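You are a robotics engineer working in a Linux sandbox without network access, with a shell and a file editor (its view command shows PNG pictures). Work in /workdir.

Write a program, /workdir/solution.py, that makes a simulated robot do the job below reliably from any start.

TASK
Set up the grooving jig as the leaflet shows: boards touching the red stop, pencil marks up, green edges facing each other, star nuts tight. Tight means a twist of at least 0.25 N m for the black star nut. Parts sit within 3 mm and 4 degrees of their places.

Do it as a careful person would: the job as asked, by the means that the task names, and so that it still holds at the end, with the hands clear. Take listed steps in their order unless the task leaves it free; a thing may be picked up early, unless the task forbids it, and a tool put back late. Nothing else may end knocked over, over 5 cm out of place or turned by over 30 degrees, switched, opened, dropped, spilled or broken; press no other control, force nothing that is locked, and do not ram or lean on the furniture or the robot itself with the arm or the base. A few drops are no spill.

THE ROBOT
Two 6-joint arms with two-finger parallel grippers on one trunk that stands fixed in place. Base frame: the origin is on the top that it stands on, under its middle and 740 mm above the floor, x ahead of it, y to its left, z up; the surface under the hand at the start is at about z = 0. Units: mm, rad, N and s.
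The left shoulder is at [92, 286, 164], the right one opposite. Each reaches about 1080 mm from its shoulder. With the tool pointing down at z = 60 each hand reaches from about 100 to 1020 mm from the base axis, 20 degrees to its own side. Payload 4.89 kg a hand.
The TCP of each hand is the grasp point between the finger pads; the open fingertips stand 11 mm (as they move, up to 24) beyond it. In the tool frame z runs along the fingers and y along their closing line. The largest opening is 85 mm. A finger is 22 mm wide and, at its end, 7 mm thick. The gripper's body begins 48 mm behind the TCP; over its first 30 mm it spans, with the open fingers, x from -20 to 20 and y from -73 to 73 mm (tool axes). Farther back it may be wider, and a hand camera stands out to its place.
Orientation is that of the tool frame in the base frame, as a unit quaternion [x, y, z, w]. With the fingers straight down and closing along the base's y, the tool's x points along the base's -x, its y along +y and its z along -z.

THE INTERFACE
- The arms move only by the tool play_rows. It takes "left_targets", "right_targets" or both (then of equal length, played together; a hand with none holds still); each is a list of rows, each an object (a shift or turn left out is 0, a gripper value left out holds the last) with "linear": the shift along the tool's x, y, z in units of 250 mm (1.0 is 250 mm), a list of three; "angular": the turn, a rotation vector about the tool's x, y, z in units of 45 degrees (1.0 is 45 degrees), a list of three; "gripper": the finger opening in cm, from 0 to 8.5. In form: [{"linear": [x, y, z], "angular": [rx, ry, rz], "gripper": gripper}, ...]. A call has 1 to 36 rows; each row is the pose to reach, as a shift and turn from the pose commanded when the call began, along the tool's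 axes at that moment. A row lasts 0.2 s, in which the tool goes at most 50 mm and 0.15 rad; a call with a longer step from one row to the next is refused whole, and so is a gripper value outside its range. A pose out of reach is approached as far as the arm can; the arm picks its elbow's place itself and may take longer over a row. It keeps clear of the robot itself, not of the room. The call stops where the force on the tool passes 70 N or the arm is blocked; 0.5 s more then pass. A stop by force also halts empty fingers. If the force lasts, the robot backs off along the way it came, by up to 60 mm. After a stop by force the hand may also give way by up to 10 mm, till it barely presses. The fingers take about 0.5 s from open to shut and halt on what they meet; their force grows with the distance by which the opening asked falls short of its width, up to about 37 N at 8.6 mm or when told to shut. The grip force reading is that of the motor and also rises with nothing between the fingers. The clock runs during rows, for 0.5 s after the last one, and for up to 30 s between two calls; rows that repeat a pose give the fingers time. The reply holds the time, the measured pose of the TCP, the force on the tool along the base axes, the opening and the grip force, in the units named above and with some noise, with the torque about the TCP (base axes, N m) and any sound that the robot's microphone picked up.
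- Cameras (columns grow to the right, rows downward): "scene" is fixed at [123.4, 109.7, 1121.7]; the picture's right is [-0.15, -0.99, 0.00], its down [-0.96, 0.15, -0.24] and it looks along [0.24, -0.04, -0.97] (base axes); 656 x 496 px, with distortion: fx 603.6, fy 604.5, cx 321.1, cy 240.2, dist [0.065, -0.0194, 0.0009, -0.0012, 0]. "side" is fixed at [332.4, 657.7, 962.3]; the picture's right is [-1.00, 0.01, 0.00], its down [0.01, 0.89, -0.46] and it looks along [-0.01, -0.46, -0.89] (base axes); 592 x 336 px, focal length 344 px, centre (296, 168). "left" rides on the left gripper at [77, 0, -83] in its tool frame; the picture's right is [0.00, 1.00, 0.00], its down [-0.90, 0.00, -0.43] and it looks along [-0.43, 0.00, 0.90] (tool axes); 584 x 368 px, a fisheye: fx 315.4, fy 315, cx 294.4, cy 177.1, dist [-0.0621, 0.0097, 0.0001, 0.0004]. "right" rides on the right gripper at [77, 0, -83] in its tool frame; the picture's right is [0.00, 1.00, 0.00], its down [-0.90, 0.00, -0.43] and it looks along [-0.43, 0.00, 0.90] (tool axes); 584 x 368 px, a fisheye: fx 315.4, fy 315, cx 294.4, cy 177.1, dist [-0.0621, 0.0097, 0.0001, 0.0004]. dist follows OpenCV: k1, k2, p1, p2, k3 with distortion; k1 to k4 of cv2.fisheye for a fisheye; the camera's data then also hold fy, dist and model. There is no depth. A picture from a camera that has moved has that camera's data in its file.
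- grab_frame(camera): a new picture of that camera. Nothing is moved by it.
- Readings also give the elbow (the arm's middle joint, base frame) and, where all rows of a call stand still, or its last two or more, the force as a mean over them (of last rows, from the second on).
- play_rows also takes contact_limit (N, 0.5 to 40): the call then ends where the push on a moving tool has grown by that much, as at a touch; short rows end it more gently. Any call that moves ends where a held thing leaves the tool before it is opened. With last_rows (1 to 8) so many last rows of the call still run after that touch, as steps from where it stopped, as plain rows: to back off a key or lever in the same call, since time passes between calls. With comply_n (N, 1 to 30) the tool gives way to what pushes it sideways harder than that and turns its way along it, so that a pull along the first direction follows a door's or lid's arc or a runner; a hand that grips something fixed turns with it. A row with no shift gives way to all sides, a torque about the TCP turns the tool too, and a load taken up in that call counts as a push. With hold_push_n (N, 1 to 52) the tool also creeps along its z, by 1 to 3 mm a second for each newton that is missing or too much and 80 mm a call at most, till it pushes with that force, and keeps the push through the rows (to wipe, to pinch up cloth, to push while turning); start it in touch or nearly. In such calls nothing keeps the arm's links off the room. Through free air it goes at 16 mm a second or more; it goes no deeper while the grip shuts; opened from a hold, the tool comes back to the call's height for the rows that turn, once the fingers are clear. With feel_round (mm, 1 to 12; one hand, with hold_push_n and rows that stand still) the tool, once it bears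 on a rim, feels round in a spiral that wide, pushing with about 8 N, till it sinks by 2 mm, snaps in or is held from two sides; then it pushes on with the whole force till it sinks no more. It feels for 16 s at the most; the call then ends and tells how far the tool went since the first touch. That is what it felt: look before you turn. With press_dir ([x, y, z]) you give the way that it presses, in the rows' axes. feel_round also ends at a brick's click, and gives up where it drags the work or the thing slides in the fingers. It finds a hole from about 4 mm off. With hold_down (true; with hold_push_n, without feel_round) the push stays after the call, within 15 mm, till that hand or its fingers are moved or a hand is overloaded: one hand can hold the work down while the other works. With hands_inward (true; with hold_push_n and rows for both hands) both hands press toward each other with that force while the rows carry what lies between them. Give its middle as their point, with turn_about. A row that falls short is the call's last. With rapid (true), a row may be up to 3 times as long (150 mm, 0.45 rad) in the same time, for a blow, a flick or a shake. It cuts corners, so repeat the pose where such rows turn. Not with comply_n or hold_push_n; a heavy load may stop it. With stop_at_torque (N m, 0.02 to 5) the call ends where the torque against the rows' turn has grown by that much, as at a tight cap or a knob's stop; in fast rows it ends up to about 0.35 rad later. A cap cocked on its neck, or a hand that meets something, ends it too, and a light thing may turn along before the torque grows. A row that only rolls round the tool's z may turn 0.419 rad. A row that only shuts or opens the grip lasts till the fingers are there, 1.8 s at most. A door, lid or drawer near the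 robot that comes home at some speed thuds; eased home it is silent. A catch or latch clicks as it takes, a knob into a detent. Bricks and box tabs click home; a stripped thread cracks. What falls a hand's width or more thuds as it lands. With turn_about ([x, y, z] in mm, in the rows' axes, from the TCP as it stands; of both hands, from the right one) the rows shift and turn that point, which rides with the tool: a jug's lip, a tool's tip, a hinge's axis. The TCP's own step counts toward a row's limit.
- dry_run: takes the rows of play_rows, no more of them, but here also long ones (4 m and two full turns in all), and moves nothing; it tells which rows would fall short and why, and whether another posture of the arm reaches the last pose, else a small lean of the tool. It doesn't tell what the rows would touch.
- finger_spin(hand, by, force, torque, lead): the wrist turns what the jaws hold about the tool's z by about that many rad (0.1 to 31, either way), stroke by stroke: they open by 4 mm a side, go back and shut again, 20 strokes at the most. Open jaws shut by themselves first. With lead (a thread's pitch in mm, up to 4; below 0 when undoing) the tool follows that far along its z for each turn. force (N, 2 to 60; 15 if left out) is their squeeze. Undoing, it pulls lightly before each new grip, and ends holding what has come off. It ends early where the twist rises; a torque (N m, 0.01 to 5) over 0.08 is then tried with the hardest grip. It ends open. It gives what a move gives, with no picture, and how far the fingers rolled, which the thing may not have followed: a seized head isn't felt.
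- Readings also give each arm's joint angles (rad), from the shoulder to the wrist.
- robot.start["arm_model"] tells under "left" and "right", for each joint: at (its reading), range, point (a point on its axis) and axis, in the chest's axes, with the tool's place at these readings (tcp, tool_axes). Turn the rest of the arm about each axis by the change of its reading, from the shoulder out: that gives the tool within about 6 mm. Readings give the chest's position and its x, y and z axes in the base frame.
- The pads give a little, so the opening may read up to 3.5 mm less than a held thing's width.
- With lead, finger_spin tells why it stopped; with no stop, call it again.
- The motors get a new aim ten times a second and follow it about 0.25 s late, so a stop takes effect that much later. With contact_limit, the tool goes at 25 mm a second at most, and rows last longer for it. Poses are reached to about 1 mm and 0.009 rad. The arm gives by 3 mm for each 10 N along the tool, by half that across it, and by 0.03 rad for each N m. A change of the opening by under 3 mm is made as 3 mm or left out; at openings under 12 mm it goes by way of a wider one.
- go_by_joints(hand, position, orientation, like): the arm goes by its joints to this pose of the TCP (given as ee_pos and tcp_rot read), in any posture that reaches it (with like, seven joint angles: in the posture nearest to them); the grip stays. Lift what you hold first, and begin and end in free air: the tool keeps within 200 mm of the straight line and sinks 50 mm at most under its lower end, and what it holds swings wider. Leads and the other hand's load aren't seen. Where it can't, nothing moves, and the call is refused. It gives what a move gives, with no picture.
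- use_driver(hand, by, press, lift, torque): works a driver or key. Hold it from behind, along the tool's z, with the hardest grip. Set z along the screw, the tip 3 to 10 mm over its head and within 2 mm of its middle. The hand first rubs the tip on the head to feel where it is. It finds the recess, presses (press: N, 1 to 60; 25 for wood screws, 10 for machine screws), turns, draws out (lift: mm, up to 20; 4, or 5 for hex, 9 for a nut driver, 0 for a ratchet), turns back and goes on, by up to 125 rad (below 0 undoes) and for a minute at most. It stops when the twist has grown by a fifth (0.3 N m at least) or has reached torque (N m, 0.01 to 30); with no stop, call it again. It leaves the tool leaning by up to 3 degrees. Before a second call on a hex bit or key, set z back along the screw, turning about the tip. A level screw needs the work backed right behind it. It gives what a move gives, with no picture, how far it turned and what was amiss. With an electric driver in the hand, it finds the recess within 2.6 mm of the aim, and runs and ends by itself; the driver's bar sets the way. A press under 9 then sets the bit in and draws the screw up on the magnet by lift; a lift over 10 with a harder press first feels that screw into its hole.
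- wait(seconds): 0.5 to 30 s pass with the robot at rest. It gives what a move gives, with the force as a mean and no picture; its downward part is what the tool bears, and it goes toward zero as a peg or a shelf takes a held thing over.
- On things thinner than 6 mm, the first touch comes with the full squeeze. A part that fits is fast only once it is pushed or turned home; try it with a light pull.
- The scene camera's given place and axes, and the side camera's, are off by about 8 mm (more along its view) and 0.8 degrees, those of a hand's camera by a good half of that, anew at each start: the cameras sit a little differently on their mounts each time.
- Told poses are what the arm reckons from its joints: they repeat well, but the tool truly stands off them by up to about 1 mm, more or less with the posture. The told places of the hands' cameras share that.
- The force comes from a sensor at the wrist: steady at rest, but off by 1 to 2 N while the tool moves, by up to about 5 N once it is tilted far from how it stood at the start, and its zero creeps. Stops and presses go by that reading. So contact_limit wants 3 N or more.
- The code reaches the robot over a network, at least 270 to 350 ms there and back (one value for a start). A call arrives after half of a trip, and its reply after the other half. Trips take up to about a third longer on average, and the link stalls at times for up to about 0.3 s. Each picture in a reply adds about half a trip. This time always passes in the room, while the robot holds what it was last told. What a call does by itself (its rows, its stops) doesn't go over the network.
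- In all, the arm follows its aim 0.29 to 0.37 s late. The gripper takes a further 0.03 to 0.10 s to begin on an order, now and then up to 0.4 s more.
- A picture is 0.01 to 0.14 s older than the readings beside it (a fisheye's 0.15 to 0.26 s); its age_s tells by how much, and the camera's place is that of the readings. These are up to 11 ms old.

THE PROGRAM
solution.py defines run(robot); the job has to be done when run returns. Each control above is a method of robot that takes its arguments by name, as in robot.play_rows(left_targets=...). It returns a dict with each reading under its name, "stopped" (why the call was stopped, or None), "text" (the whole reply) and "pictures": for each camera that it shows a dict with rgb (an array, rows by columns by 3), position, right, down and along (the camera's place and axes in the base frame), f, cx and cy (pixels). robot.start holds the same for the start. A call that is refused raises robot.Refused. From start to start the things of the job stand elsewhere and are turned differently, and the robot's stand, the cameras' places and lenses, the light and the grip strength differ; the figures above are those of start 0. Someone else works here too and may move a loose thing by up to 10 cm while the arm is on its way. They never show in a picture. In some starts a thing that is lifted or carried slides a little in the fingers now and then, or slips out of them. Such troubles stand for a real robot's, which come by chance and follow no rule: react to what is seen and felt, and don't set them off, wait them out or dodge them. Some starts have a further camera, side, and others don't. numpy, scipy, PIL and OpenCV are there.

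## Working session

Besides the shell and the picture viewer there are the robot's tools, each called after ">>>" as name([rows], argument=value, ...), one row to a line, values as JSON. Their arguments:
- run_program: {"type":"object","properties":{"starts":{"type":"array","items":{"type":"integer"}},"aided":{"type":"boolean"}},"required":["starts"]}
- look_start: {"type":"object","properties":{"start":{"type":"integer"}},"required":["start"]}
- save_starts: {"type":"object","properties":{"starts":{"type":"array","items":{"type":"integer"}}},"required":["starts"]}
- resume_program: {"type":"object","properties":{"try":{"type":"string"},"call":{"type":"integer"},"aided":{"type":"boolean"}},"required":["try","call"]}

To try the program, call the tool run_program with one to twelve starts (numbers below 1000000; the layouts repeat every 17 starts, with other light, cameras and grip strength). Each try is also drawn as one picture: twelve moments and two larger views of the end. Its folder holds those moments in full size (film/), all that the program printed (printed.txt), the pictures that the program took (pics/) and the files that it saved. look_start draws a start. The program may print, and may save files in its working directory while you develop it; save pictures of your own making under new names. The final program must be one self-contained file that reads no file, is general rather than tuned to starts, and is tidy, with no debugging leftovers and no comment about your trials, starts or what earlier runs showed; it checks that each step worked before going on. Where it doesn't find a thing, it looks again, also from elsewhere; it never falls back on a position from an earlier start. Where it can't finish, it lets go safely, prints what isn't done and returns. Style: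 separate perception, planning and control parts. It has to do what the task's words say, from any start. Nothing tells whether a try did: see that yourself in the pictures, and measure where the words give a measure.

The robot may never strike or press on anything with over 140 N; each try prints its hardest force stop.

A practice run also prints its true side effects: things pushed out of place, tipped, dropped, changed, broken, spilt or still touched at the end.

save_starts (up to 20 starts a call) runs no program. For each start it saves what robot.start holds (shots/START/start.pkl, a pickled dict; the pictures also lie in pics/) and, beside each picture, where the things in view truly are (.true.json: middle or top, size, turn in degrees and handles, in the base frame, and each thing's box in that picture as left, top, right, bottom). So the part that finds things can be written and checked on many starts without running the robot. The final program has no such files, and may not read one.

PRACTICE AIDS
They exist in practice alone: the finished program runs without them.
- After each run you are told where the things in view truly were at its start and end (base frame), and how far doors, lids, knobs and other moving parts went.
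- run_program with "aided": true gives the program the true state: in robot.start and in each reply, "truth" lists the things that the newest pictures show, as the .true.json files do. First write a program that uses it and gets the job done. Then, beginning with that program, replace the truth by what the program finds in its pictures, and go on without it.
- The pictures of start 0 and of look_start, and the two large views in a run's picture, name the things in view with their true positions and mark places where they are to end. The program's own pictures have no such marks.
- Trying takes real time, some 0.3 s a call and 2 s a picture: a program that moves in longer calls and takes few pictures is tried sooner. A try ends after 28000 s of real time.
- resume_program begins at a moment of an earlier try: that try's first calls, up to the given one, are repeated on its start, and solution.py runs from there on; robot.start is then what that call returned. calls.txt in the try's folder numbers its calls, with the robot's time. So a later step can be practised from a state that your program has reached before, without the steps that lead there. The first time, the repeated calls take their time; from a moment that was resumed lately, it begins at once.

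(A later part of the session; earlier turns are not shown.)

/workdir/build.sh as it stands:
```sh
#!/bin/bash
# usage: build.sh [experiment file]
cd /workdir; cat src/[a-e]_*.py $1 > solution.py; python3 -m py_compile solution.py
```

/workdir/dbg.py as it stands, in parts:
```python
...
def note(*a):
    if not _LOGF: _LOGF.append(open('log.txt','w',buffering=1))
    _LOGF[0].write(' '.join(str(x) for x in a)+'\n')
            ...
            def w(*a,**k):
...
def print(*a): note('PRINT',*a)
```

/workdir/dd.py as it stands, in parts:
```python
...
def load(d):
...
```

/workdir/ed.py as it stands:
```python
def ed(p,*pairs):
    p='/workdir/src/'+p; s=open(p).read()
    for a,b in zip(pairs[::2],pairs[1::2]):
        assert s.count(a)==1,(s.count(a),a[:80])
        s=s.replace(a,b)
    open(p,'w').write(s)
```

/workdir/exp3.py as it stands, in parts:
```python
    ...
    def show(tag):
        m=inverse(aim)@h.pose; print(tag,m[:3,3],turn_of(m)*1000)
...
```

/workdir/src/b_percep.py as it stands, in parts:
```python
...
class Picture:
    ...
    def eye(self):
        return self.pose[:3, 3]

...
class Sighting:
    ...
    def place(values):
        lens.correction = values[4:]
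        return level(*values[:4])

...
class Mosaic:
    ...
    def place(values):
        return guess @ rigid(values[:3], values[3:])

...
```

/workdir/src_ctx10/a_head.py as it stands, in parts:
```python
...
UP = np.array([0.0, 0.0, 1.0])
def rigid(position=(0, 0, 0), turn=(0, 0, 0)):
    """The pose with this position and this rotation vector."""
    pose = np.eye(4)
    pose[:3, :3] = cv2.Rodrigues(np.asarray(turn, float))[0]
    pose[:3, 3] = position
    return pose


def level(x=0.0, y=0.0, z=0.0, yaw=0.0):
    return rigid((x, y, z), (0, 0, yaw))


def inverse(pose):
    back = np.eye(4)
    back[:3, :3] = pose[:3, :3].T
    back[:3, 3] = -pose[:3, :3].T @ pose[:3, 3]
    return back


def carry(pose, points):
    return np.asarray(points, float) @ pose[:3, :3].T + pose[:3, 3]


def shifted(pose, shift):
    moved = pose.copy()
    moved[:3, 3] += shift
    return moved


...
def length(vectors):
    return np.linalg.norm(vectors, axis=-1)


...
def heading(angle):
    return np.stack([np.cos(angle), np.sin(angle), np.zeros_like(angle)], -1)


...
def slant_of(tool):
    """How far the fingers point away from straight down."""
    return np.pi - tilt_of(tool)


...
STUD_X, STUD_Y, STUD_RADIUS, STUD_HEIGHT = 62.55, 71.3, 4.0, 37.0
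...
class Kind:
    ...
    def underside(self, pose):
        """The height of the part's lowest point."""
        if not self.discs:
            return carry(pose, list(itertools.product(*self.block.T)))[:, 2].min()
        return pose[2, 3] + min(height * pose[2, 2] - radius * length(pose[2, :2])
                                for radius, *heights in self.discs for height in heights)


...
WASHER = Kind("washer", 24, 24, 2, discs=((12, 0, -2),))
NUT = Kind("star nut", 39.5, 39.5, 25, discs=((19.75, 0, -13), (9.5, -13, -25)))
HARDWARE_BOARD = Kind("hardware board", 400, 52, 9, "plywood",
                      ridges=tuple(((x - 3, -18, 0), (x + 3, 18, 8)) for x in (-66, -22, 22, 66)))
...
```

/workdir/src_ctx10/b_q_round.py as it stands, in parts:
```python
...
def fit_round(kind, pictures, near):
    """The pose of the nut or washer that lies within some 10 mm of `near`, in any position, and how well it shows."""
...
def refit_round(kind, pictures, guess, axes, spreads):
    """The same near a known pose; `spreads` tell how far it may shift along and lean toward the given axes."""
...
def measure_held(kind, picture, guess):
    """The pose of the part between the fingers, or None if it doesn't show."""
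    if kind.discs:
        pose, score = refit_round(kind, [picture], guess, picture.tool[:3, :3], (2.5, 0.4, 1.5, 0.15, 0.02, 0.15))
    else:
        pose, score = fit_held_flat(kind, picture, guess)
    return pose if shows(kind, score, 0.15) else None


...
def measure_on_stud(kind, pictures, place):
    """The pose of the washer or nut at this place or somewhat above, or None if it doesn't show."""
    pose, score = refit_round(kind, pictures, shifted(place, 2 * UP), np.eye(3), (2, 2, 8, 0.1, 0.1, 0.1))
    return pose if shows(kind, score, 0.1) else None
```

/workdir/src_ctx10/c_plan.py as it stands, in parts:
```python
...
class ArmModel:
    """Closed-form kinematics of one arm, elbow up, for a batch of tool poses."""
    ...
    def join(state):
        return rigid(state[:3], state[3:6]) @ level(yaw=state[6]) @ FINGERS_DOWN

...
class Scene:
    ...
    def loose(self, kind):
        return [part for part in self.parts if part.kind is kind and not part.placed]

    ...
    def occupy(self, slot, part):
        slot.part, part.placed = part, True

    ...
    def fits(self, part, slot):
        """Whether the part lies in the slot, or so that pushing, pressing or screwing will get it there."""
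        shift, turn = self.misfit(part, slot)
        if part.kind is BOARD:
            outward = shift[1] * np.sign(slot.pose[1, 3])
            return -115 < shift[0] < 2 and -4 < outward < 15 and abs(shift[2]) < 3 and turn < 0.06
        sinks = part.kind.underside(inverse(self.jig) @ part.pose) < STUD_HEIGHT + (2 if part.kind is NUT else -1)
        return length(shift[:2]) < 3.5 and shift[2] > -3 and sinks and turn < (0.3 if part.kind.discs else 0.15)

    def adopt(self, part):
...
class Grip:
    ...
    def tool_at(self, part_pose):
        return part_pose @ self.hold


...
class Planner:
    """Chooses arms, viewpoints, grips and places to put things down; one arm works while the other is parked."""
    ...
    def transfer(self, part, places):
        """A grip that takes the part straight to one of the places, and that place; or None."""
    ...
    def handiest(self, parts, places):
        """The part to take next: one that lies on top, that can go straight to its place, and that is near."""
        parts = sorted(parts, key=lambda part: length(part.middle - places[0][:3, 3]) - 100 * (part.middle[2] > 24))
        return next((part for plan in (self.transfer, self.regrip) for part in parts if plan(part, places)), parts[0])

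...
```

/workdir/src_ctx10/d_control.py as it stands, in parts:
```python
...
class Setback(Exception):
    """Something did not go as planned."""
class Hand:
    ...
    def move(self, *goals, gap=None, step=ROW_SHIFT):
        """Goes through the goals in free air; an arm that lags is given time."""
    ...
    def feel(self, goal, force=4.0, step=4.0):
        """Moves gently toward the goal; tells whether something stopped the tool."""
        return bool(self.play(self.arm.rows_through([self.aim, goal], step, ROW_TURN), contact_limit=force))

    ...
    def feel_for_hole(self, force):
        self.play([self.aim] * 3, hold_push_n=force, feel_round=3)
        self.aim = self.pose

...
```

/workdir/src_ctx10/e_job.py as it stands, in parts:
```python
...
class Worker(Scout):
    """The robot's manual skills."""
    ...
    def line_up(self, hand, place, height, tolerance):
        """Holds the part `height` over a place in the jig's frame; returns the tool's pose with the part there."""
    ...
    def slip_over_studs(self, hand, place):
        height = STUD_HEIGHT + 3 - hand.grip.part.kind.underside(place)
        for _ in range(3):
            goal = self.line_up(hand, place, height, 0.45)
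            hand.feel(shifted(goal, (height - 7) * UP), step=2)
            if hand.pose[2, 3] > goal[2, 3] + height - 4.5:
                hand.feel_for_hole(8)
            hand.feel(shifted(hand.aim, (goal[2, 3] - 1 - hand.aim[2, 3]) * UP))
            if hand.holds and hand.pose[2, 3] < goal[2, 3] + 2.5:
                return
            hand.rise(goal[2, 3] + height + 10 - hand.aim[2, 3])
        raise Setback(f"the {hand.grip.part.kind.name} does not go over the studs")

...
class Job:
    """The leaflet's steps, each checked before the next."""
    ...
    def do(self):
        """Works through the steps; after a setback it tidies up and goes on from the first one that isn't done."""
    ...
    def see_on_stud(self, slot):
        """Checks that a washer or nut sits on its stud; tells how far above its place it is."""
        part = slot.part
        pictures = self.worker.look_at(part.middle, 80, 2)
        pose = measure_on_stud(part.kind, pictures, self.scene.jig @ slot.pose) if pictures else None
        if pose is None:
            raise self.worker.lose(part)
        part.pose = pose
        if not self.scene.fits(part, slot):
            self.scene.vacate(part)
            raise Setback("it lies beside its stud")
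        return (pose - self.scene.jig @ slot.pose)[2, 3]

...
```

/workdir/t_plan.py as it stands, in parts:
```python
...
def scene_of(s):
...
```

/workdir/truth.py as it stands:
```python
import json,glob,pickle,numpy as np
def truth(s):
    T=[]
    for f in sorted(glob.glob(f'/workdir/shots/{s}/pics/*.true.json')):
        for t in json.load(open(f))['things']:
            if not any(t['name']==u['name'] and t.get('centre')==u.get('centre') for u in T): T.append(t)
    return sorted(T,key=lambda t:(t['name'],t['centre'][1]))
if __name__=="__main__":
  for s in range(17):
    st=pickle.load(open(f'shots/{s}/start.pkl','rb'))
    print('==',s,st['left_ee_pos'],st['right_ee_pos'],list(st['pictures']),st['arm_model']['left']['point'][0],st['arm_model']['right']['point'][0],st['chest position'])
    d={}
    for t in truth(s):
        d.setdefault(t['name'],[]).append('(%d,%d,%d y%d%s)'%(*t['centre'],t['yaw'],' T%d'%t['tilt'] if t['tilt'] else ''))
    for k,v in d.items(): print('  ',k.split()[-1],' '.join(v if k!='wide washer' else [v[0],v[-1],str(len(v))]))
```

```bash
cd /workdir && cp -r src src_ctx11a && python3 - <<'E'
from ed import ed
ed('b_q_round.py',
'''        pose, score = refit_round(kind, [picture], guess, picture.tool[:3, :3], (2.5, 0.4, 1.5, 0.15, 0.02, 0.15))
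''',
'''        slides = (2.5, 0.4, 1.5) if kind is NUT else (1.5, 0.4, 2.5)    # a washer tends to creep up the pads
        pose, score = refit_round(kind, [picture], guess, picture.tool[:3, :3], (*slides, 0.15, 0.02, 0.15))
''',
'''    """The pose of the washer or nut at this place or somewhat above, or None if it doesn't show."""
    pose, score = refit_round(kind, pictures, shifted(place, 2 * UP), np.eye(3), (2, 2, 8, 0.1, 0.1, 0.1))
    return''',
'''    """The pose of the washer or nut that sits or hangs on the stud at this place, or None if it doesn't show."""
    pose, score = refit_round(kind, pictures, shifted(place, 2 * UP), np.eye(3), (2, 2, 8, 0.1, 0.1, 0.1))
    if score < 0.9:
        askew = fit_round(kind, pictures, carry(place, kind.middle))
        pose, score = askew if askew[1] > score + 0.1 else (pose, score)
    return''')
ed('e_job.py',
'''            hand.feel(shifted(goal, (height - 7) * UP), step=2)
            if hand.pose[2, 3] > goal[2, 3] + height - 4.5:
                hand.feel_for_hole(8)
            hand.feel(shifted(hand.aim, (goal[2, 3] - 1 - hand.aim[2, 3]) * UP))
''',
'''            if hand.feel(shifted(goal, (height - 8.5) * UP), step=2):
                hand.feel_for_hole(8)
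            hand.feel(shifted(hand.aim, (goal[2, 3] - 1.5 - hand.aim[2, 3]) * UP))
''',
'''raise Setback("it lies beside its stud")''','''raise Setback("it does not sit on its stud")''')
ed('c_plan.py',
'''        sinks = part.kind.underside(inverse(self.jig) @ part.pose) < STUD_HEIGHT + (2 if part.kind is NUT else -1)
        return length(shift[:2]) < 3.5 and shift[2] > -3 and sinks and turn < (0.3 if part.kind.discs else 0.15)
''',
'''        if part.kind is WASHER:
            return length(shift[:2]) < 2.5 and abs(shift[2]) < 3 and turn < 0.15
        sinks = part.kind.underside(inverse(self.jig) @ part.pose) < STUD_HEIGHT + (2 if part.kind is NUT else -1)
        return length(shift[:2]) < 3.5 and shift[2] > -3 and sinks and turn < (0.3 if part.kind is NUT else 0.15)
''')
E
./build.sh && cat inj2.py exp_stop.py && sed -n 1,60p t_plan2.py
```

```text
_n=Counter(); _r2=[]
def _rn(w):
    if not _r2: _r2.append(np.random.default_rng(int(abs(w.rig.robot.start['pictures']['left']['rgb'].astype(int).sum()))))
    return _r2[0]
_fl=find_leaflet
def find_leaflet(*a,**k):
    _n['leaf']+=1
    return None if _n['leaf']==1 else _fl(*a,**k)
_lay=Worker.lay
def _lay2(self,hand,place):
    _n['lay']+=1
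    first=self.scene.slots[0].part
    if first is not None and not _n['ontop']:
        _n['ontop']=1; r=_rn(self)
        p=self.scene.jig@level(-12+r.uniform(-10,0),35+r.uniform(-14,4),32,r.uniform(-.03,.03))
        self.carry_over(hand,p,40); hand.move(shifted(hand.grip.tool_at(p),10*UP))
        hand.set_gap(62); hand.set_gap(62); hand.rise(25); hand.set_gap(42)
        raise Setback('INJECTED board on top')
    return _lay(self,hand,place)
Worker.lay=_lay2
_sd=Job.screw_down
def _sd2(hand):
    _n['sd']+=1
    if _n['sd']==1:
        hand.spin(12,TIGHTENING_TORQUE); note('PRINT INJECTED half'); return False
    if _n['sd']==3:
        hand.spin(28,TIGHTENING_TORQUE); note('PRINT INJECTED loose'); return False
    return _sd(hand)
Job.screw_down=staticmethod(_sd2)

_fw=Job.fit_washer
class _Done(BaseException): pass
def _fw2(self,slot): raise _Done()
Job.fit_washer=_fw2
PATIENCE=2
def run(robot):
    try: Job(robot).do()
    except _Done: pass
import sys
from t_plan import *
st=pickle.load(open('shots/0/start.pkl','rb'))
NF=pickle.load(open('nutfits.pkl','rb'))
def f(p): return '(%d,%d y%d t%d)'%(*p[:2,3],np.degrees(yaw_of(p)),np.degrees(tilt_of(p)))
for s in eval(sys.argv[1]):
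    sc=scene_of(s); T=[t for t in truth(s) if t['centre'][1]<680]
    for p in sc.parts:
        t=min(T,key=lambda t:length(np.array(t['centre'][:2])-p.pose[:2,3])+50*(p.kind is HARDWARE_BOARD))
        if p.kind is NUT and t['tilt']:
            R=level(yaw=np.radians(t['yaw']))@rigid(turn=(0,np.radians(t['tilt']),0)); p.pose=shifted(R,t['centre']-carry(R,(0,0,-12.5)))
            p.pose=shifted(p.pose,max(0,-NUT.underside(p.pose))*UP)
    for p in sc.parts:
        if p.kind is HARDWARE_BOARD: p.pose[2,3]=9
        if p.kind is WASHER: p.pose[2,3]=19
        if p.kind is NUT:
            for s_,t,pose,_ in NF:
                if s_%17==s and length(carry(pose,(0,0,-12.5))-carry(p.pose,(0,0,-12.5)))<8 and t['tilt']: p.pose=pose
    pl=Planner(sc,{k:ArmModel(st['arm_model'][k],st['chest position']) for k in('left','right')}); out=[]; t0=time.time()
    for slot in sc.slots:
        k=slot.kind
        rel=shifted(slot.pose,{BOARD:(-8.5,9.5*np.sign(slot.pose[1,3]),0),STRIP:(0,0,11.5),WASHER:(0,0,5)}.get(k,(0,0,0)))
        places=[sc.jig@rel@level(yaw=t) for t in slot.turns]; o=''
        if not sc.loose(k): out.append('none'); continue
        for n in range(5):
            p=pl.handiest(sc.loose(k),places); plan=pl.transfer(p,places)
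            if plan:
                sl=np.degrees(slant_of(plan[0].tool_at(p.pose)))
                o+=plan[0].side[0]+('/%d'%sl if sl>1 else '')+('' if plan[0].opening-k.width>15 else '.%d'%(plan[0].opening-k.width)); pl.working=plan[0].side
                g=plan[0]; ss=pl.sidestep(g); o+=('<ss %s>'%(ss[-1]-p.pose)[:2,3].round() if ss else '<NEAR>' if pl.near_foot(k,p.pose) else ''); p.pose=ss[-1] if ss else p.pose; hr=pl.headroom(g,p.pose)
                sp=pl.space(g.side,k.width,p,k.solids(inverse(g.hold))); a=shifted(g.tool_at(p.pose),hr*UP); b=shifted(g.tool_at(plan[1]),max(58,lift_for(k)-k.underside(rel))*UP); t1=time.time(); w=sp.route(a,b)
                if hr<lift_for(k)-1 or not w or len(w)>1: o+='{h%d c%d %s %.0fs}'%(hr,sp.clearance([a])[0],w and len(w),time.time()-t1)
                break
            plan=pl.regrip(p,places)
            if not plan:
                for q in pl.neighbours(p):
                    plan=pl.regrip(q)
                    if plan: o+='[N %s s%d>%s]'%(f(q.pose),np.degrees(slant_of(plan[0].tool_at(q.pose))),f(plan[1])); q.pose=plan[1]; break
                if plan: continue
            if not plan: o+='FAIL'+f(p.pose)+str(p.pose[:3,2]); pickle.dump((sc,p),open('/tmp/fail_%d_%d.pkl'%(s,p.pose[1,3]),'wb')); break
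            g=plan[0]; ss=pl.sidestep(g); o+=('<ss %s h%d>'%((ss[-1]-p.pose)[:2,3].round(),pl.headroom(g,ss[-1])) if ss else '<NEAR>' if pl.near_foot(k,p.pose) else ''); o+='[%s%s s%d>%s s%d]'%(g.side[0],f(p.pose),np.degrees(slant_of(g.tool_at(p.pose))),f(plan[1]),np.degrees(slant_of(g.tool_at(plan[1])))); p.pose=plan[1]
        sc.occupy(slot,p); p.pose=sc.jig@(level(*rel[:2,3],16) if k is BOARD else slot.pose)
        if slot is sc.slots[1]:
            for _ in range(1):
              for sl_,start,travel,gap in pl.squaring_pushes(.8):
                ok=pl.fingertips_at(sc.jig@start,gap,True)
                if ok and slant_of(ok[1])>.01: o+='push%d'%np.degrees(slant_of(ok[1]))
                if not ok: o+='NOPUSH'
                sc.note_push(sl_,start)
        out.append(o)
    print(s,'%.0fs'%(time.time()-t0),' '.join(out),flush=True)
```

```bash
cd /workdir && cat > t_hang2.py <<'E'
import sys
from t_plan import *
st=pickle.load(open('shots/0/start.pkl','rb'))
for s in (0,3,8,11,14):
    sc=scene_of(s)
    for p in sc.parts:
        if p.kind is HARDWARE_BOARD: p.pose[2,3]=9
        if p.kind is WASHER: p.pose[2,3]=19
    for slot in sc.slots[:6]:
        p=sc.loose(slot.kind)[0]; sc.occupy(slot,p); p.pose=sc.jig@slot.pose
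    pl=Planner(sc,{k:ArmModel(st['arm_model'][k],st['chest position']) for k in('left','right')}); t0=time.time()
    for slot in sc.slots[6:10]:
        p=sc.loose(WASHER)[0]; out=[]
        places=[sc.jig@shifted(slot.pose,5*UP)@level(yaw=t) for t in slot.turns]
        for a in np.arange(8)*np.pi/4:
            R=level(yaw=a)@rigid(turn=(0,np.radians(38),0))
            mid=(sc.jig@slot.pose)[:3,3]+2.8*heading(a)+6*UP
            p.pose=shifted(R,mid-carry(R,WASHER.middle))
            h=pl.handiest(sc.loose(WASHER),places); plan=pl.transfer(p,places)
            out.append(('' if h is p else 'OTHER')+('%s%d>%d'%(plan[0].side[0],np.degrees(slant_of(plan[0].tool_at(p.pose))),np.degrees(slant_of(plan[0].tool_at(plan[1])))) if plan else 'none'))
        print(s,' '.join(out),'%.0fs'%(time.time()-t0),flush=True)
        sc.occupy(slot,p); p.pose=sc.jig@slot.pose
E
timeout 500 python3 t_hang2.py
```

```text
0 r34>3 r34>3 r11>25 l11>25 l11>25 l35>3 r34>3 r34>3 4s
0 l34>3 l34>3 l34>3 l34>3 l34>3 l35>3 l34>3 l34>3 6s
0 r34>3 r34>3 r34>3 l34>3 r11>25 r35>3 r34>3 r34>3 8s
0 r34>3 r34>3 r34>3 r34>3 r34>3 l35>3 r34>3 r34>3 10s
3 r34>3 r34>3 r11>25 l11>25 l11>25 l35>3 r34>3 r34>3 4s
3 l34>3 l34>3 l34>3 l34>3 l34>3 l35>3 l34>3 l34>3 5s
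3 r34>3 r34>3 r34>3 l34>3 r11>25 r35>3 r34>3 r34>3 8s
3 r34>3 r34>3 r34>3 r34>3 r34>3 l35>3 r34>3 r34>3 10s
8 r34>3 r34>3 r34>3 l34>3 r0>38 r35>3 r34>3 r34>3 3s
8 r34>3 r34>3 r34>3 r34>3 r34>3 l35>3 r34>3 r34>3 5s
8 r34>3 r34>3 r34>3 r11>25 r34>3 r11>25 r11>25 r34>3 8s
8 r34>3 r34>3 r34>3 r34>3 r34>3 r11>25 r34>3 r34>3 11s
11 r34>3 r34>3 r11>25 l11>25 l11>25 l35>3 r34>3 r34>3 4s
11 l34>3 l34>3 l34>3 l34>3 l34>3 l35>3 l34>3 l34>3 5s
11 r34>3 r34>3 r34>3 l34>3 r11>25 r35>3 r34>3 r34>3 8s
11 r34>3 r34>3 r34>3 r34>3 r34>3 l35>3 r34>3 r34>3 10s
14 r34>3 l34>3 l0>38 l0>38 l0>38 l35>3 r34>3 r34>3 3s
14 l34>3 l34>3 l34>3 l11>25 r34>3 l35>3 l34>3 l34>3 5s
14 r34>3 r34>3 r11>25 l11>25 l11>25 l11>25 r34>3 r34>3 10s
14 r34>3 r34>3 r34>3 r34>3 r34>3 l35>3 r34>3 r34>3 11s
```

```bash
cd /workdir && cat > inj3.py <<'E'

_n=Counter(); _r3=[]
def _rn(w):
    if not _r3: _r3.append(np.random.default_rng(int(abs(w.rig.robot.start['pictures']['left']['rgb'].astype(int).sum()))))
    return _r3[0]
_sos=Worker.slip_over_studs
def _sos2(self,hand,place):
    key=tuple(place[:2,3].round())
    if hand.grip.part.kind is WASHER and not _n[key] and sum(_n.values())<3:
        _n[key]=1; r=_rn(self)
        goal=self.line_up(hand,place,7,0.45)
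        goal=shifted(goal,r.uniform(2.2,3.4)*heading(r.uniform(0,2*np.pi)))
        hand.move(shifted(goal,7*UP)); hand.feel(goal,step=2); note('PRINT INJECTED hang'); return
    return _sos(self,hand,place)
Worker.slip_over_studs=_sos2
class _Done(BaseException): pass
def _fn2(self,slot): raise _Done()
Job.fit_nut=_fn2
PATIENCE=6
def run(robot):
    try: Job(robot).do()
    except _Done: note('PRINT washers done')
E
./build.sh "dbg.py inj3.py"
```

```text
(no output)
```

>>> run_program(starts=[161,138,142,127,133,136], aided=true)

```text
start 161: the program ran to its end; ended at 1814 s after 801 calls; force stops 0; side effects: none; picture: runs/036_start161/film.png
truly, at the start (base frame, mm): penciled maple board middle [272.0, 179.0, 8.0], turned 4.0 degrees; walnut fence strip middle [374.0, 404.0, 8.0], turned -26.0 degrees; green-edged guide rail middle [266.0, -370.0, 6.0], turned 88.0 degrees; penciled maple board middle [311.0, 261.0, 8.0], turned 1.0 degrees; walnut fence strip middle [134.0, -286.0, 8.0], turned 170.0 degrees; green-edged guide rail middle [281.0, -439.0, 6.0], turned 85.0 degrees; wide washer middle [434.0, -17.0, 18.0], turned -90.0 degrees; wide washer middle [434.0, -61.0, 18.0], turned -90.0 degrees; wide washer middle [435.0, -105.0, 18.0], turned -90.0 degrees; wide washer middle [435.0, -149.0, 18.0], turned -90.0 degrees; black star nut middle [404.0, 94.0, 21.0], turned 30.0 degrees; black star nut middle [369.0, -280.0, 15.0], turned -15.0 degrees; black star nut middle [474.0, -223.0, 15.0], turned 126.0 degrees; black star nut middle [427.0, -361.0, 13.0], turned -41.0 degrees; grooving jig leaflet middle [627.0, -136.0, 133.0], turned -89.0 degrees; hardware board middle [434.0, -83.0, 9.0], turned -90.0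 degrees
truly, at the end (base frame, mm): penciled maple board middle [254.0, -70.0, 26.0], turned -90.0 degrees; walnut fence strip middle [209.0, -69.0, 26.0], turned -90.0 degrees; green-edged guide rail middle [280.0, -7.0, 40.0], turned 90.0 degrees; penciled maple board middle [306.0, -70.0, 26.0], turned -90.0 degrees; walnut fence strip middle [351.0, -70.0, 26.0], turned 90.0 degrees; green-edged guide rail middle [280.0, -132.0, 40.0], turned -90.0 degrees; wide washer middle [209.0, -132.0, 47.0], turned 173.0 degrees; wide washer middle [351.0, -133.0, 47.0], turned -78.0 degrees; wide washer middle [208.0, -7.0, 47.0], turned -114.0 degrees; wide washer middle [351.0, -7.0, 47.0], turned -157.0 degrees; black star nut middle [401.0, 93.0, 21.0], turned 30.0 degrees; black star nut middle [369.0, -280.0, 15.0], turned -15.0 degrees; black star nut middle [477.0, -222.0, 15.0], turned 125.0 degrees; black star nut middle [427.0, -361.0, 13.0], turned -41.0 degrees; hardware board middle [435.0, -83.0, 9.0], turned -90.0 degrees; grooving jig leaflet middle [627.0, -136.0, 133.0], turned -89.0 degrees

start 138: the program ran to its end; ended at 1126 s after 521 calls; force stops 0; side effects: none; picture: runs/036_start138/film.png
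truly, at the start (base frame, mm): penciled maple board middle [375.0, 235.0, 8.0], turned 0.0 degrees; walnut fence strip middle [292.0, 477.0, 8.0], turned 42.0 degrees; green-edged guide rail middle [366.0, -343.0, 6.0], turned 99.0 degrees; penciled maple board middle [455.0, 321.0, 8.0], turned -7.0 degrees; walnut fence strip middle [330.0, -258.0, 8.0], turned 1.0 degrees; green-edged guide rail middle [327.0, -486.0, 6.0], turned -125.0 degrees; wide washer middle [495.0, 46.0, 18.0], turned -90.0 degrees; wide washer middle [495.0, 2.0, 18.0], turned -90.0 degrees; wide washer middle [495.0, -42.0, 18.0], turned -90.0 degrees; wide washer middle [495.0, -86.0, 18.0], turned -90.0 degrees; black star nut middle [507.0, 172.0, 22.0], turned 169.0 degrees; black star nut middle [495.0, 94.0, 22.0], turned -90.0 degrees; black star nut middle [561.0, -284.0, 13.0], turned 69.0 degrees; black star nut middle [453.0, -192.0, 15.0], turned 169.0 degrees; grooving jig leaflet middle [671.0, 12.0, 133.0], turned -92.0 degrees; hardware board middle [495.0, -20.0, 9.0], turned -90.0 degrees
truly, at the end (base frame, mm): penciled maple board middle [304.0, -20.0, 26.0], turned -90.0 degrees; walnut fence strip middle [401.0, -20.0, 26.0], turned 90.0 degrees; green-edged guide rail middle [331.0, -82.0, 40.0], turned -90.0 degrees; penciled maple board middle [356.0, -20.0, 26.0], turned -90.0 degrees; walnut fence strip middle [259.0, -20.0, 26.0], turned 90.0 degrees; green-edged guide rail middle [331.0, 43.0, 40.0], turned 90.0 degrees; wide washer middle [401.0, -83.0, 47.0], turned -87.0 degrees; wide washer middle [258.0, 43.0, 47.0], turned -147.0 degrees; wide washer middle [401.0, 42.0, 47.0], turned 143.0 degrees; wide washer middle [259.0, -82.0, 47.0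], turned -154.0 degrees; black star nut middle [507.0, 172.0, 22.0], turned 169.0 degrees; black star nut middle [495.0, 94.0, 22.0], turned -90.0 degrees; black star nut middle [561.0, -284.0, 13.0], turned 69.0 degrees; black star nut middle [453.0, -192.0, 15.0], turned 169.0 degrees; hardware board middle [495.0, -20.0, 9.0], turned -90.0 degrees; grooving jig leaflet middle [671.0, 12.0, 133.0], turned -92.0 degrees

start 142: the program ran to its end; ended at 1107 s after 507 calls; force stops 0; side effects: none; picture: runs/036_start142/film.png
truly, at the start (base frame, mm): penciled maple board middle [375.0, 135.0, 8.0], turned 0.0 degrees; walnut fence strip middle [403.0, 376.0, 8.0], turned 16.0 degrees; green-edged guide rail middle [308.0, -416.0, 6.0], turned 89.0 degrees; penciled maple board middle [370.0, 222.0, 8.0], turned 7.0 degrees; walnut fence strip middle [322.0, -349.0, 8.0], turned 1.0 degrees; green-edged guide rail middle [243.0, -557.0, 6.0], turned -155.0 degrees; wide washer middle [495.0, -54.0, 18.0], turned -90.0 degrees; wide washer middle [495.0, -98.0, 18.0], turned -90.0 degrees; wide washer middle [495.0, -142.0, 18.0], turned -90.0 degrees; wide washer middle [495.0, -186.0, 18.0], turned -90.0 degrees; black star nut middle [495.0, 58.0, 22.0], turned -90.0 degrees; black star nut middle [460.0, -1.0, 13.0], turned -24.0 degrees; black star nut middle [548.0, -166.0, 13.0], turned -174.0 degrees; black star nut middle [448.0, -76.0, 15.0], turned 7.0 degrees; grooving jig leaflet middle [679.0, -120.0, 133.0], turned -90.0 degrees; hardware board middle [495.0, -120.0, 9.0], turned -90.0 degrees
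truly, at the end (base frame, mm): penciled maple board middle [304.0, -120.0, 26.0], turned -90.0 degrees; walnut fence strip middle [401.0, -120.0, 26.0], turned 90.0 degrees; green-edged guide rail middle [330.0, -58.0, 40.0], turned 90.0 degrees; penciled maple board middle [356.0, -120.0, 26.0], turned -90.0 degrees; walnut fence strip middle [258.0, -120.0, 26.0], turned 90.0 degrees; green-edged guide rail middle [330.0, -182.0, 40.0], turned -90.0 degrees; wide washer middle [258.0, -58.0, 47.0], turned -112.0 degrees; wide washer middle [401.0, -58.0, 47.0], turned -137.0 degrees; wide washer middle [401.0, -183.0, 47.0], turned -67.0 degrees; wide washer middle [258.0, -183.0, 47.0], turned -117.0 degrees; black star nut middle [495.0, 58.0, 22.0], turned -90.0 degrees; black star nut middle [460.0, -1.0, 13.0], turned -24.0 degrees; black star nut middle [548.0, -166.0, 13.0], turned -174.0 degrees; black star nut middle [448.0, -76.0, 15.0], turned 7.0 degrees; hardware board middle [495.0, -120.0, 9.0], turned -90.0 degrees; grooving jig leaflet middle [679.0, -120.0, 133.0], turned -90.0 degrees

start 127: the program ran to its end; ended at 1412 s after 627 calls; force stops 0; side effects: none; picture: runs/036_start127/film.png
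truly, at the start (base frame, mm): penciled maple board middle [272.0, 179.0, 8.0], turned 4.0 degrees; walnut fence strip middle [374.0, 404.0, 8.0], turned -26.0 degrees; green-edged guide rail middle [266.0, -370.0, 6.0], turned 88.0 degrees; penciled maple board middle [311.0, 261.0, 8.0], turned 1.0 degrees; walnut fence strip middle [134.0, -286.0, 8.0], turned 170.0 degrees; green-edged guide rail middle [281.0, -439.0, 6.0], turned 85.0 degrees; wide washer middle [434.0, -17.0, 18.0], turned -90.0 degrees; wide washer middle [434.0, -61.0, 18.0], turned -90.0 degrees; wide washer middle [435.0, -105.0, 18.0], turned -90.0 degrees; wide washer middle [435.0, -149.0, 18.0], turned -90.0 degrees; black star nut middle [404.0, 94.0, 21.0], turned 30.0 degrees; black star nut middle [369.0, -280.0, 15.0], turned -15.0 degrees; black star nut middle [474.0, -223.0, 15.0], turned 126.0 degrees; black star nut middle [427.0, -361.0, 13.0], turned -41.0 degrees; grooving jig leaflet middle [627.0, -136.0, 133.0], turned -89.0 degrees; hardware board middle [434.0, -83.0, 9.0], turned -90.0 degrees
truly, at the end (base frame, mm): penciled maple board middle [255.0, -70.0, 26.0], turned -90.0 degrees; walnut fence strip middle [209.0, -70.0, 26.0], turned -90.0 degrees; green-edged guide rail middle [280.0, -7.0, 40.0], turned 90.0 degrees; penciled maple board middle [307.0, -70.0, 26.0], turned -90.0 degrees; walnut fence strip middle [352.0, -71.0, 26.0], turned -90.0 degrees; green-edged guide rail middle [280.0, -132.0, 40.0], turned -90.0 degrees; wide washer middle [352.0, -133.0, 47.0], turned -169.0 degrees; wide washer middle [208.0, -8.0, 47.0], turned -22.0 degrees; wide washer middle [351.0, -8.0, 47.0], turned 170.0 degrees; wide washer middle [208.0,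 -132.0, 47.0], turned -96.0 degrees; black star nut middle [404.0, 94.0, 21.0], turned 31.0 degrees; black star nut middle [369.0, -280.0, 15.0], turned -15.0 degrees; black star nut middle [474.0, -223.0, 15.0], turned 126.0 degrees; black star nut middle [427.0, -361.0, 13.0], turned -41.0 degrees; hardware board middle [435.0, -82.0, 9.0], turned -90.0 degrees; grooving jig leaflet middle [627.0, -136.0, 133.0], turned -89.0 degrees

start 133: the program ran to its end; ended at 1559 s after 665 calls; force stops 0; side effects: none; picture: runs/036_start133/film.png
truly, at the start (base frame, mm): penciled maple board middle [299.0, 386.0, 8.0], turned -1.0 degrees; walnut fence strip middle [330.0, 602.0, 8.0], turned -41.0 degrees; green-edged guide rail middle [378.0, -199.0, 6.0], turned 94.0 degrees; penciled maple board middle [325.0, 469.0, 8.0], turned 0.0 degrees; walnut fence strip middle [280.0, -106.0, 8.0], turned 3.0 degrees; green-edged guide rail middle [99.0, -266.0, 6.0], turned 27.0 degrees; wide washer middle [444.0, 199.0, 18.0], turned -90.0 degrees; wide washer middle [444.0, 155.0, 18.0], turned -90.0 degrees; wide washer middle [444.0, 111.0, 18.0], turned -90.0 degrees; wide washer middle [444.0, 67.0, 18.0], turned -90.0 degrees; black star nut middle [499.0, 176.0, 13.0], turned 91.0 degrees; black star nut middle [444.0, 247.0, 22.0], turned -90.0 degrees; black star nut middle [519.0, -152.0, 13.0], turned 154.0 degrees; black star nut middle [362.0, -288.0, 13.0], turned 149.0 degrees; grooving jig leaflet middle [629.0, 130.0, 133.0], turned -90.0 degrees; hardware board middle [444.0, 133.0, 9.0], turned -90.0 degrees
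truly, at the end (base frame, mm): penciled maple board middle [306.0, 130.0, 26.0], turned -90.0 degrees; walnut fence strip middle [352.0, 129.0, 26.0], turned -90.0 degrees; green-edged guide rail middle [280.0, 192.0, 40.0], turned 90.0 degrees; penciled maple board middle [254.0, 130.0, 26.0], turned -90.0 degrees; walnut fence strip middle [209.0, 130.0, 26.0], turned 90.0 degrees; green-edged guide rail middle [280.0, 68.0, 40.0], turned -90.0 degrees; wide washer middle [209.0, 68.0, 47.0], turned -23.0 degrees; wide washer middle [202.0, 206.0, 47.0], turned -73.0 degrees; wide washer middle [209.0, 192.0, 48.0], turned -114.0 degrees; wide washer middle [352.0, 192.0, 47.0], turned -65.0 degrees; black star nut middle [499.0, 176.0, 13.0], turned 91.0 degrees; black star nut middle [445.0, 449.0, 13.0], turned 121.0 degrees; black star nut middle [519.0, -152.0, 13.0], turned 154.0 degrees; black star nut middle [362.0, -288.0, 13.0], turned 149.0 degrees

start 136: the program ran to its end; ended at 1047 s after 495 calls; force stops 0; side effects: none; picture: runs/036_start136/film.png
truly, at the start (base frame, mm): penciled maple board middle [349.0, 324.0, 8.0], turned 0.0 degrees; walnut fence strip middle [348.0, 533.0, 8.0], turned -5.0 degrees; green-edged guide rail middle [292.0, -215.0, 6.0], turned 85.0 degrees; penciled maple board middle [363.0, 416.0, 8.0], turned -2.0 degrees; walnut fence strip middle [297.0, -145.0, 8.0], turned 2.0 degrees; green-edged guide rail middle [268.0, -301.0, 6.0], turned -84.0 degrees; wide washer middle [495.0, 146.0, 18.0], turned -90.0 degrees; wide washer middle [495.0, 102.0, 18.0], turned -90.0 degrees; wide washer middle [495.0, 58.0, 18.0], turned -90.0 degrees; wide washer middle [495.0, 14.0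, 18.0], turned -90.0 degrees; black star nut middle [495.0, 258.0, 22.0], turned -90.0 degrees; black star nut middle [544.0, 157.0, 13.0], turned -175.0 degrees; black star nut middle [226.0, -359.0, 13.0], turned 172.0 degrees; black star nut middle [462.0, -241.0, 13.0], turned 145.0 degrees; grooving jig leaflet middle [679.0, 80.0, 133.0], turned -90.0 degrees; hardware board middle [495.0, 80.0, 9.0], turned -90.0 degrees
truly, at the end (base frame, mm): penciled maple board middle [304.0, 80.0, 26.0], turned -90.0 degrees; walnut fence strip middle [402.0, 80.0, 26.0], turned -90.0 degrees; green-edged guide rail middle [330.0, 142.0, 40.0], turned 90.0 degrees; penciled maple board middle [356.0, 80.0, 26.0], turned -90.0 degrees; walnut fence strip middle [259.0, 80.0, 26.0], turned 90.0 degrees; green-edged guide rail middle [329.0, 17.0, 40.0], turned -90.0 degrees; wide washer middle [259.0, 142.0, 47.0], turned -106.0 degrees; wide washer middle [401.0, 143.0, 47.0], turned -65.0 degrees; wide washer middle [402.0, 18.0, 47.0], turned 16.0 degrees; wide washer middle [258.0, 17.0, 47.0], turned -2.0 degrees; black star nut middle [495.0, 258.0, 22.0], turned -90.0 degrees; black star nut middle [544.0, 157.0, 13.0], turned -175.0 degrees; black star nut middle [226.0, -359.0, 13.0], turned 172.0 degrees; black star nut middle [462.0, -241.0, 13.0], turned 145.0 degrees; hardware board middle [495.0, 80.0, 9.0], turned -90.0 degrees; grooving jig leaflet middle [679.0, 80.0, 133.0], turned -90.0 degrees
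```

```bash
cd /workdir && for d in runs/036*; do echo == $d; awk '/^  #[0-9]+/{n=$1} /PRINT/{print n,$0}' $d/log.txt | cut -c1-110; done
```

```text
== runs/036_start127
#144 PRINT fence strip 1: the fence strip is not where it was
#360 PRINT INJECTED hang
#366 PRINT washer 1: it does not sit on its stud
#398 PRINT washer 1: the washer has slipped
#431 PRINT washer 1: stopped in row 5 (right hand): the held thing left the tool; the commanded pose is now th
#505 PRINT INJECTED hang
#531 PRINT INJECTED hang
#549 PRINT washer 4: the fingers did not get hold of the washer
#583 PRINT washer 4: stopped in row 10 (left hand): the held thing left the tool; the commanded pose is now th
#627 PRINT washers done
== runs/036_start133
#295 PRINT INJECTED hang
#301 PRINT washer 1: it does not sit on its stud
#320 PRINT washer 1: the washer is not where it was
#343 PRINT washer 1: the washer is not where it was
#416 PRINT INJECTED hang
#464 PRINT INJECTED hang
#470 PRINT washer 3: it does not sit on its stud
#526 PRINT washer 4: the washer is not where it was
#550 PRINT washer 4: the washer is not where it was
#575 PRINT washer 4: the washer is not where it was
#604 PRINT washer 4: the washer is not where it was
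#633 PRINT washer 4: the washer is not where it was
#663 PRINT washer 4: the washer is not where it was
#665 PRINT Not done: washer 4, star nut 1, star nut 2, star nut 3, star nut 4, the last check
== runs/036_start136
#155 PRINT fence strip 2: the fence strip is not where it was
#277 PRINT INJECTED hang
#283 PRINT washer 1: it does not sit on its stud
#352 PRINT INJECTED hang
#358 PRINT washer 2: it does not sit on its stud
#417 PRINT INJECTED hang
#423 PRINT washer 3: it does not sit on its stud
#495 PRINT washers done
== runs/036_start138
#74 PRINT board 2: stopped in row 6 (left hand): the held thing left the tool; the commanded pose is now the m
#286 PRINT INJECTED hang
#292 PRINT washer 1: it does not sit on its stud
#367 PRINT INJECTED hang
#373 PRINT washer 2: it does not sit on its stud
#438 PRINT INJECTED hang
#444 PRINT washer 3: it does not sit on its stud
#521 PRINT washers done
== runs/036_start142
#161 PRINT fence strip 2: stopped in row 5 (left hand): the held thing left the tool; the commanded pose is no
#303 PRINT INJECTED hang
#327 PRINT INJECTED hang
#333 PRINT washer 2: it does not sit on its stud
#400 PRINT INJECTED hang
#406 PRINT washer 3: it does not sit on its stud
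#431 PRINT washer 3: the washer is not where it was
#507 PRINT washers done
== runs/036_start161
#264 PRINT guide rail 2: stopped in row 6 (right hand): the held thing left the tool; the commanded pose is no
#293 PRINT guide rail 2: the guide rail is not where it was
#360 PRINT INJECTED hang
#366 PRINT washer 1: it does not sit on its stud
#398 PRINT washer 1: the washer has slipped
#435 PRINT washer 1: the washer has slipped
#474 PRINT washer 1: stopped in row 3 (left hand): the held thing left the tool; the commanded pose is now the
#537 PRINT INJECTED hang
#543 PRINT washer 2: it does not sit on its stud
#600 PRINT washer 3: stopped in row 3 (right hand): the held thing left the tool; the commanded pose is now th
#632 PRINT washer 3: stopped in row 3 (left hand): the held thing left the tool; the commanded pose is now the
#663 PRINT washer 3: stopped in row 11 (right hand): the held thing left the tool; the commanded pose is now t
#695 PRINT washer 3: the fingers did not get hold of the washer
#759 PRINT washer 4: the fingers did not get hold of the washer
#801 PRINT washers done
```

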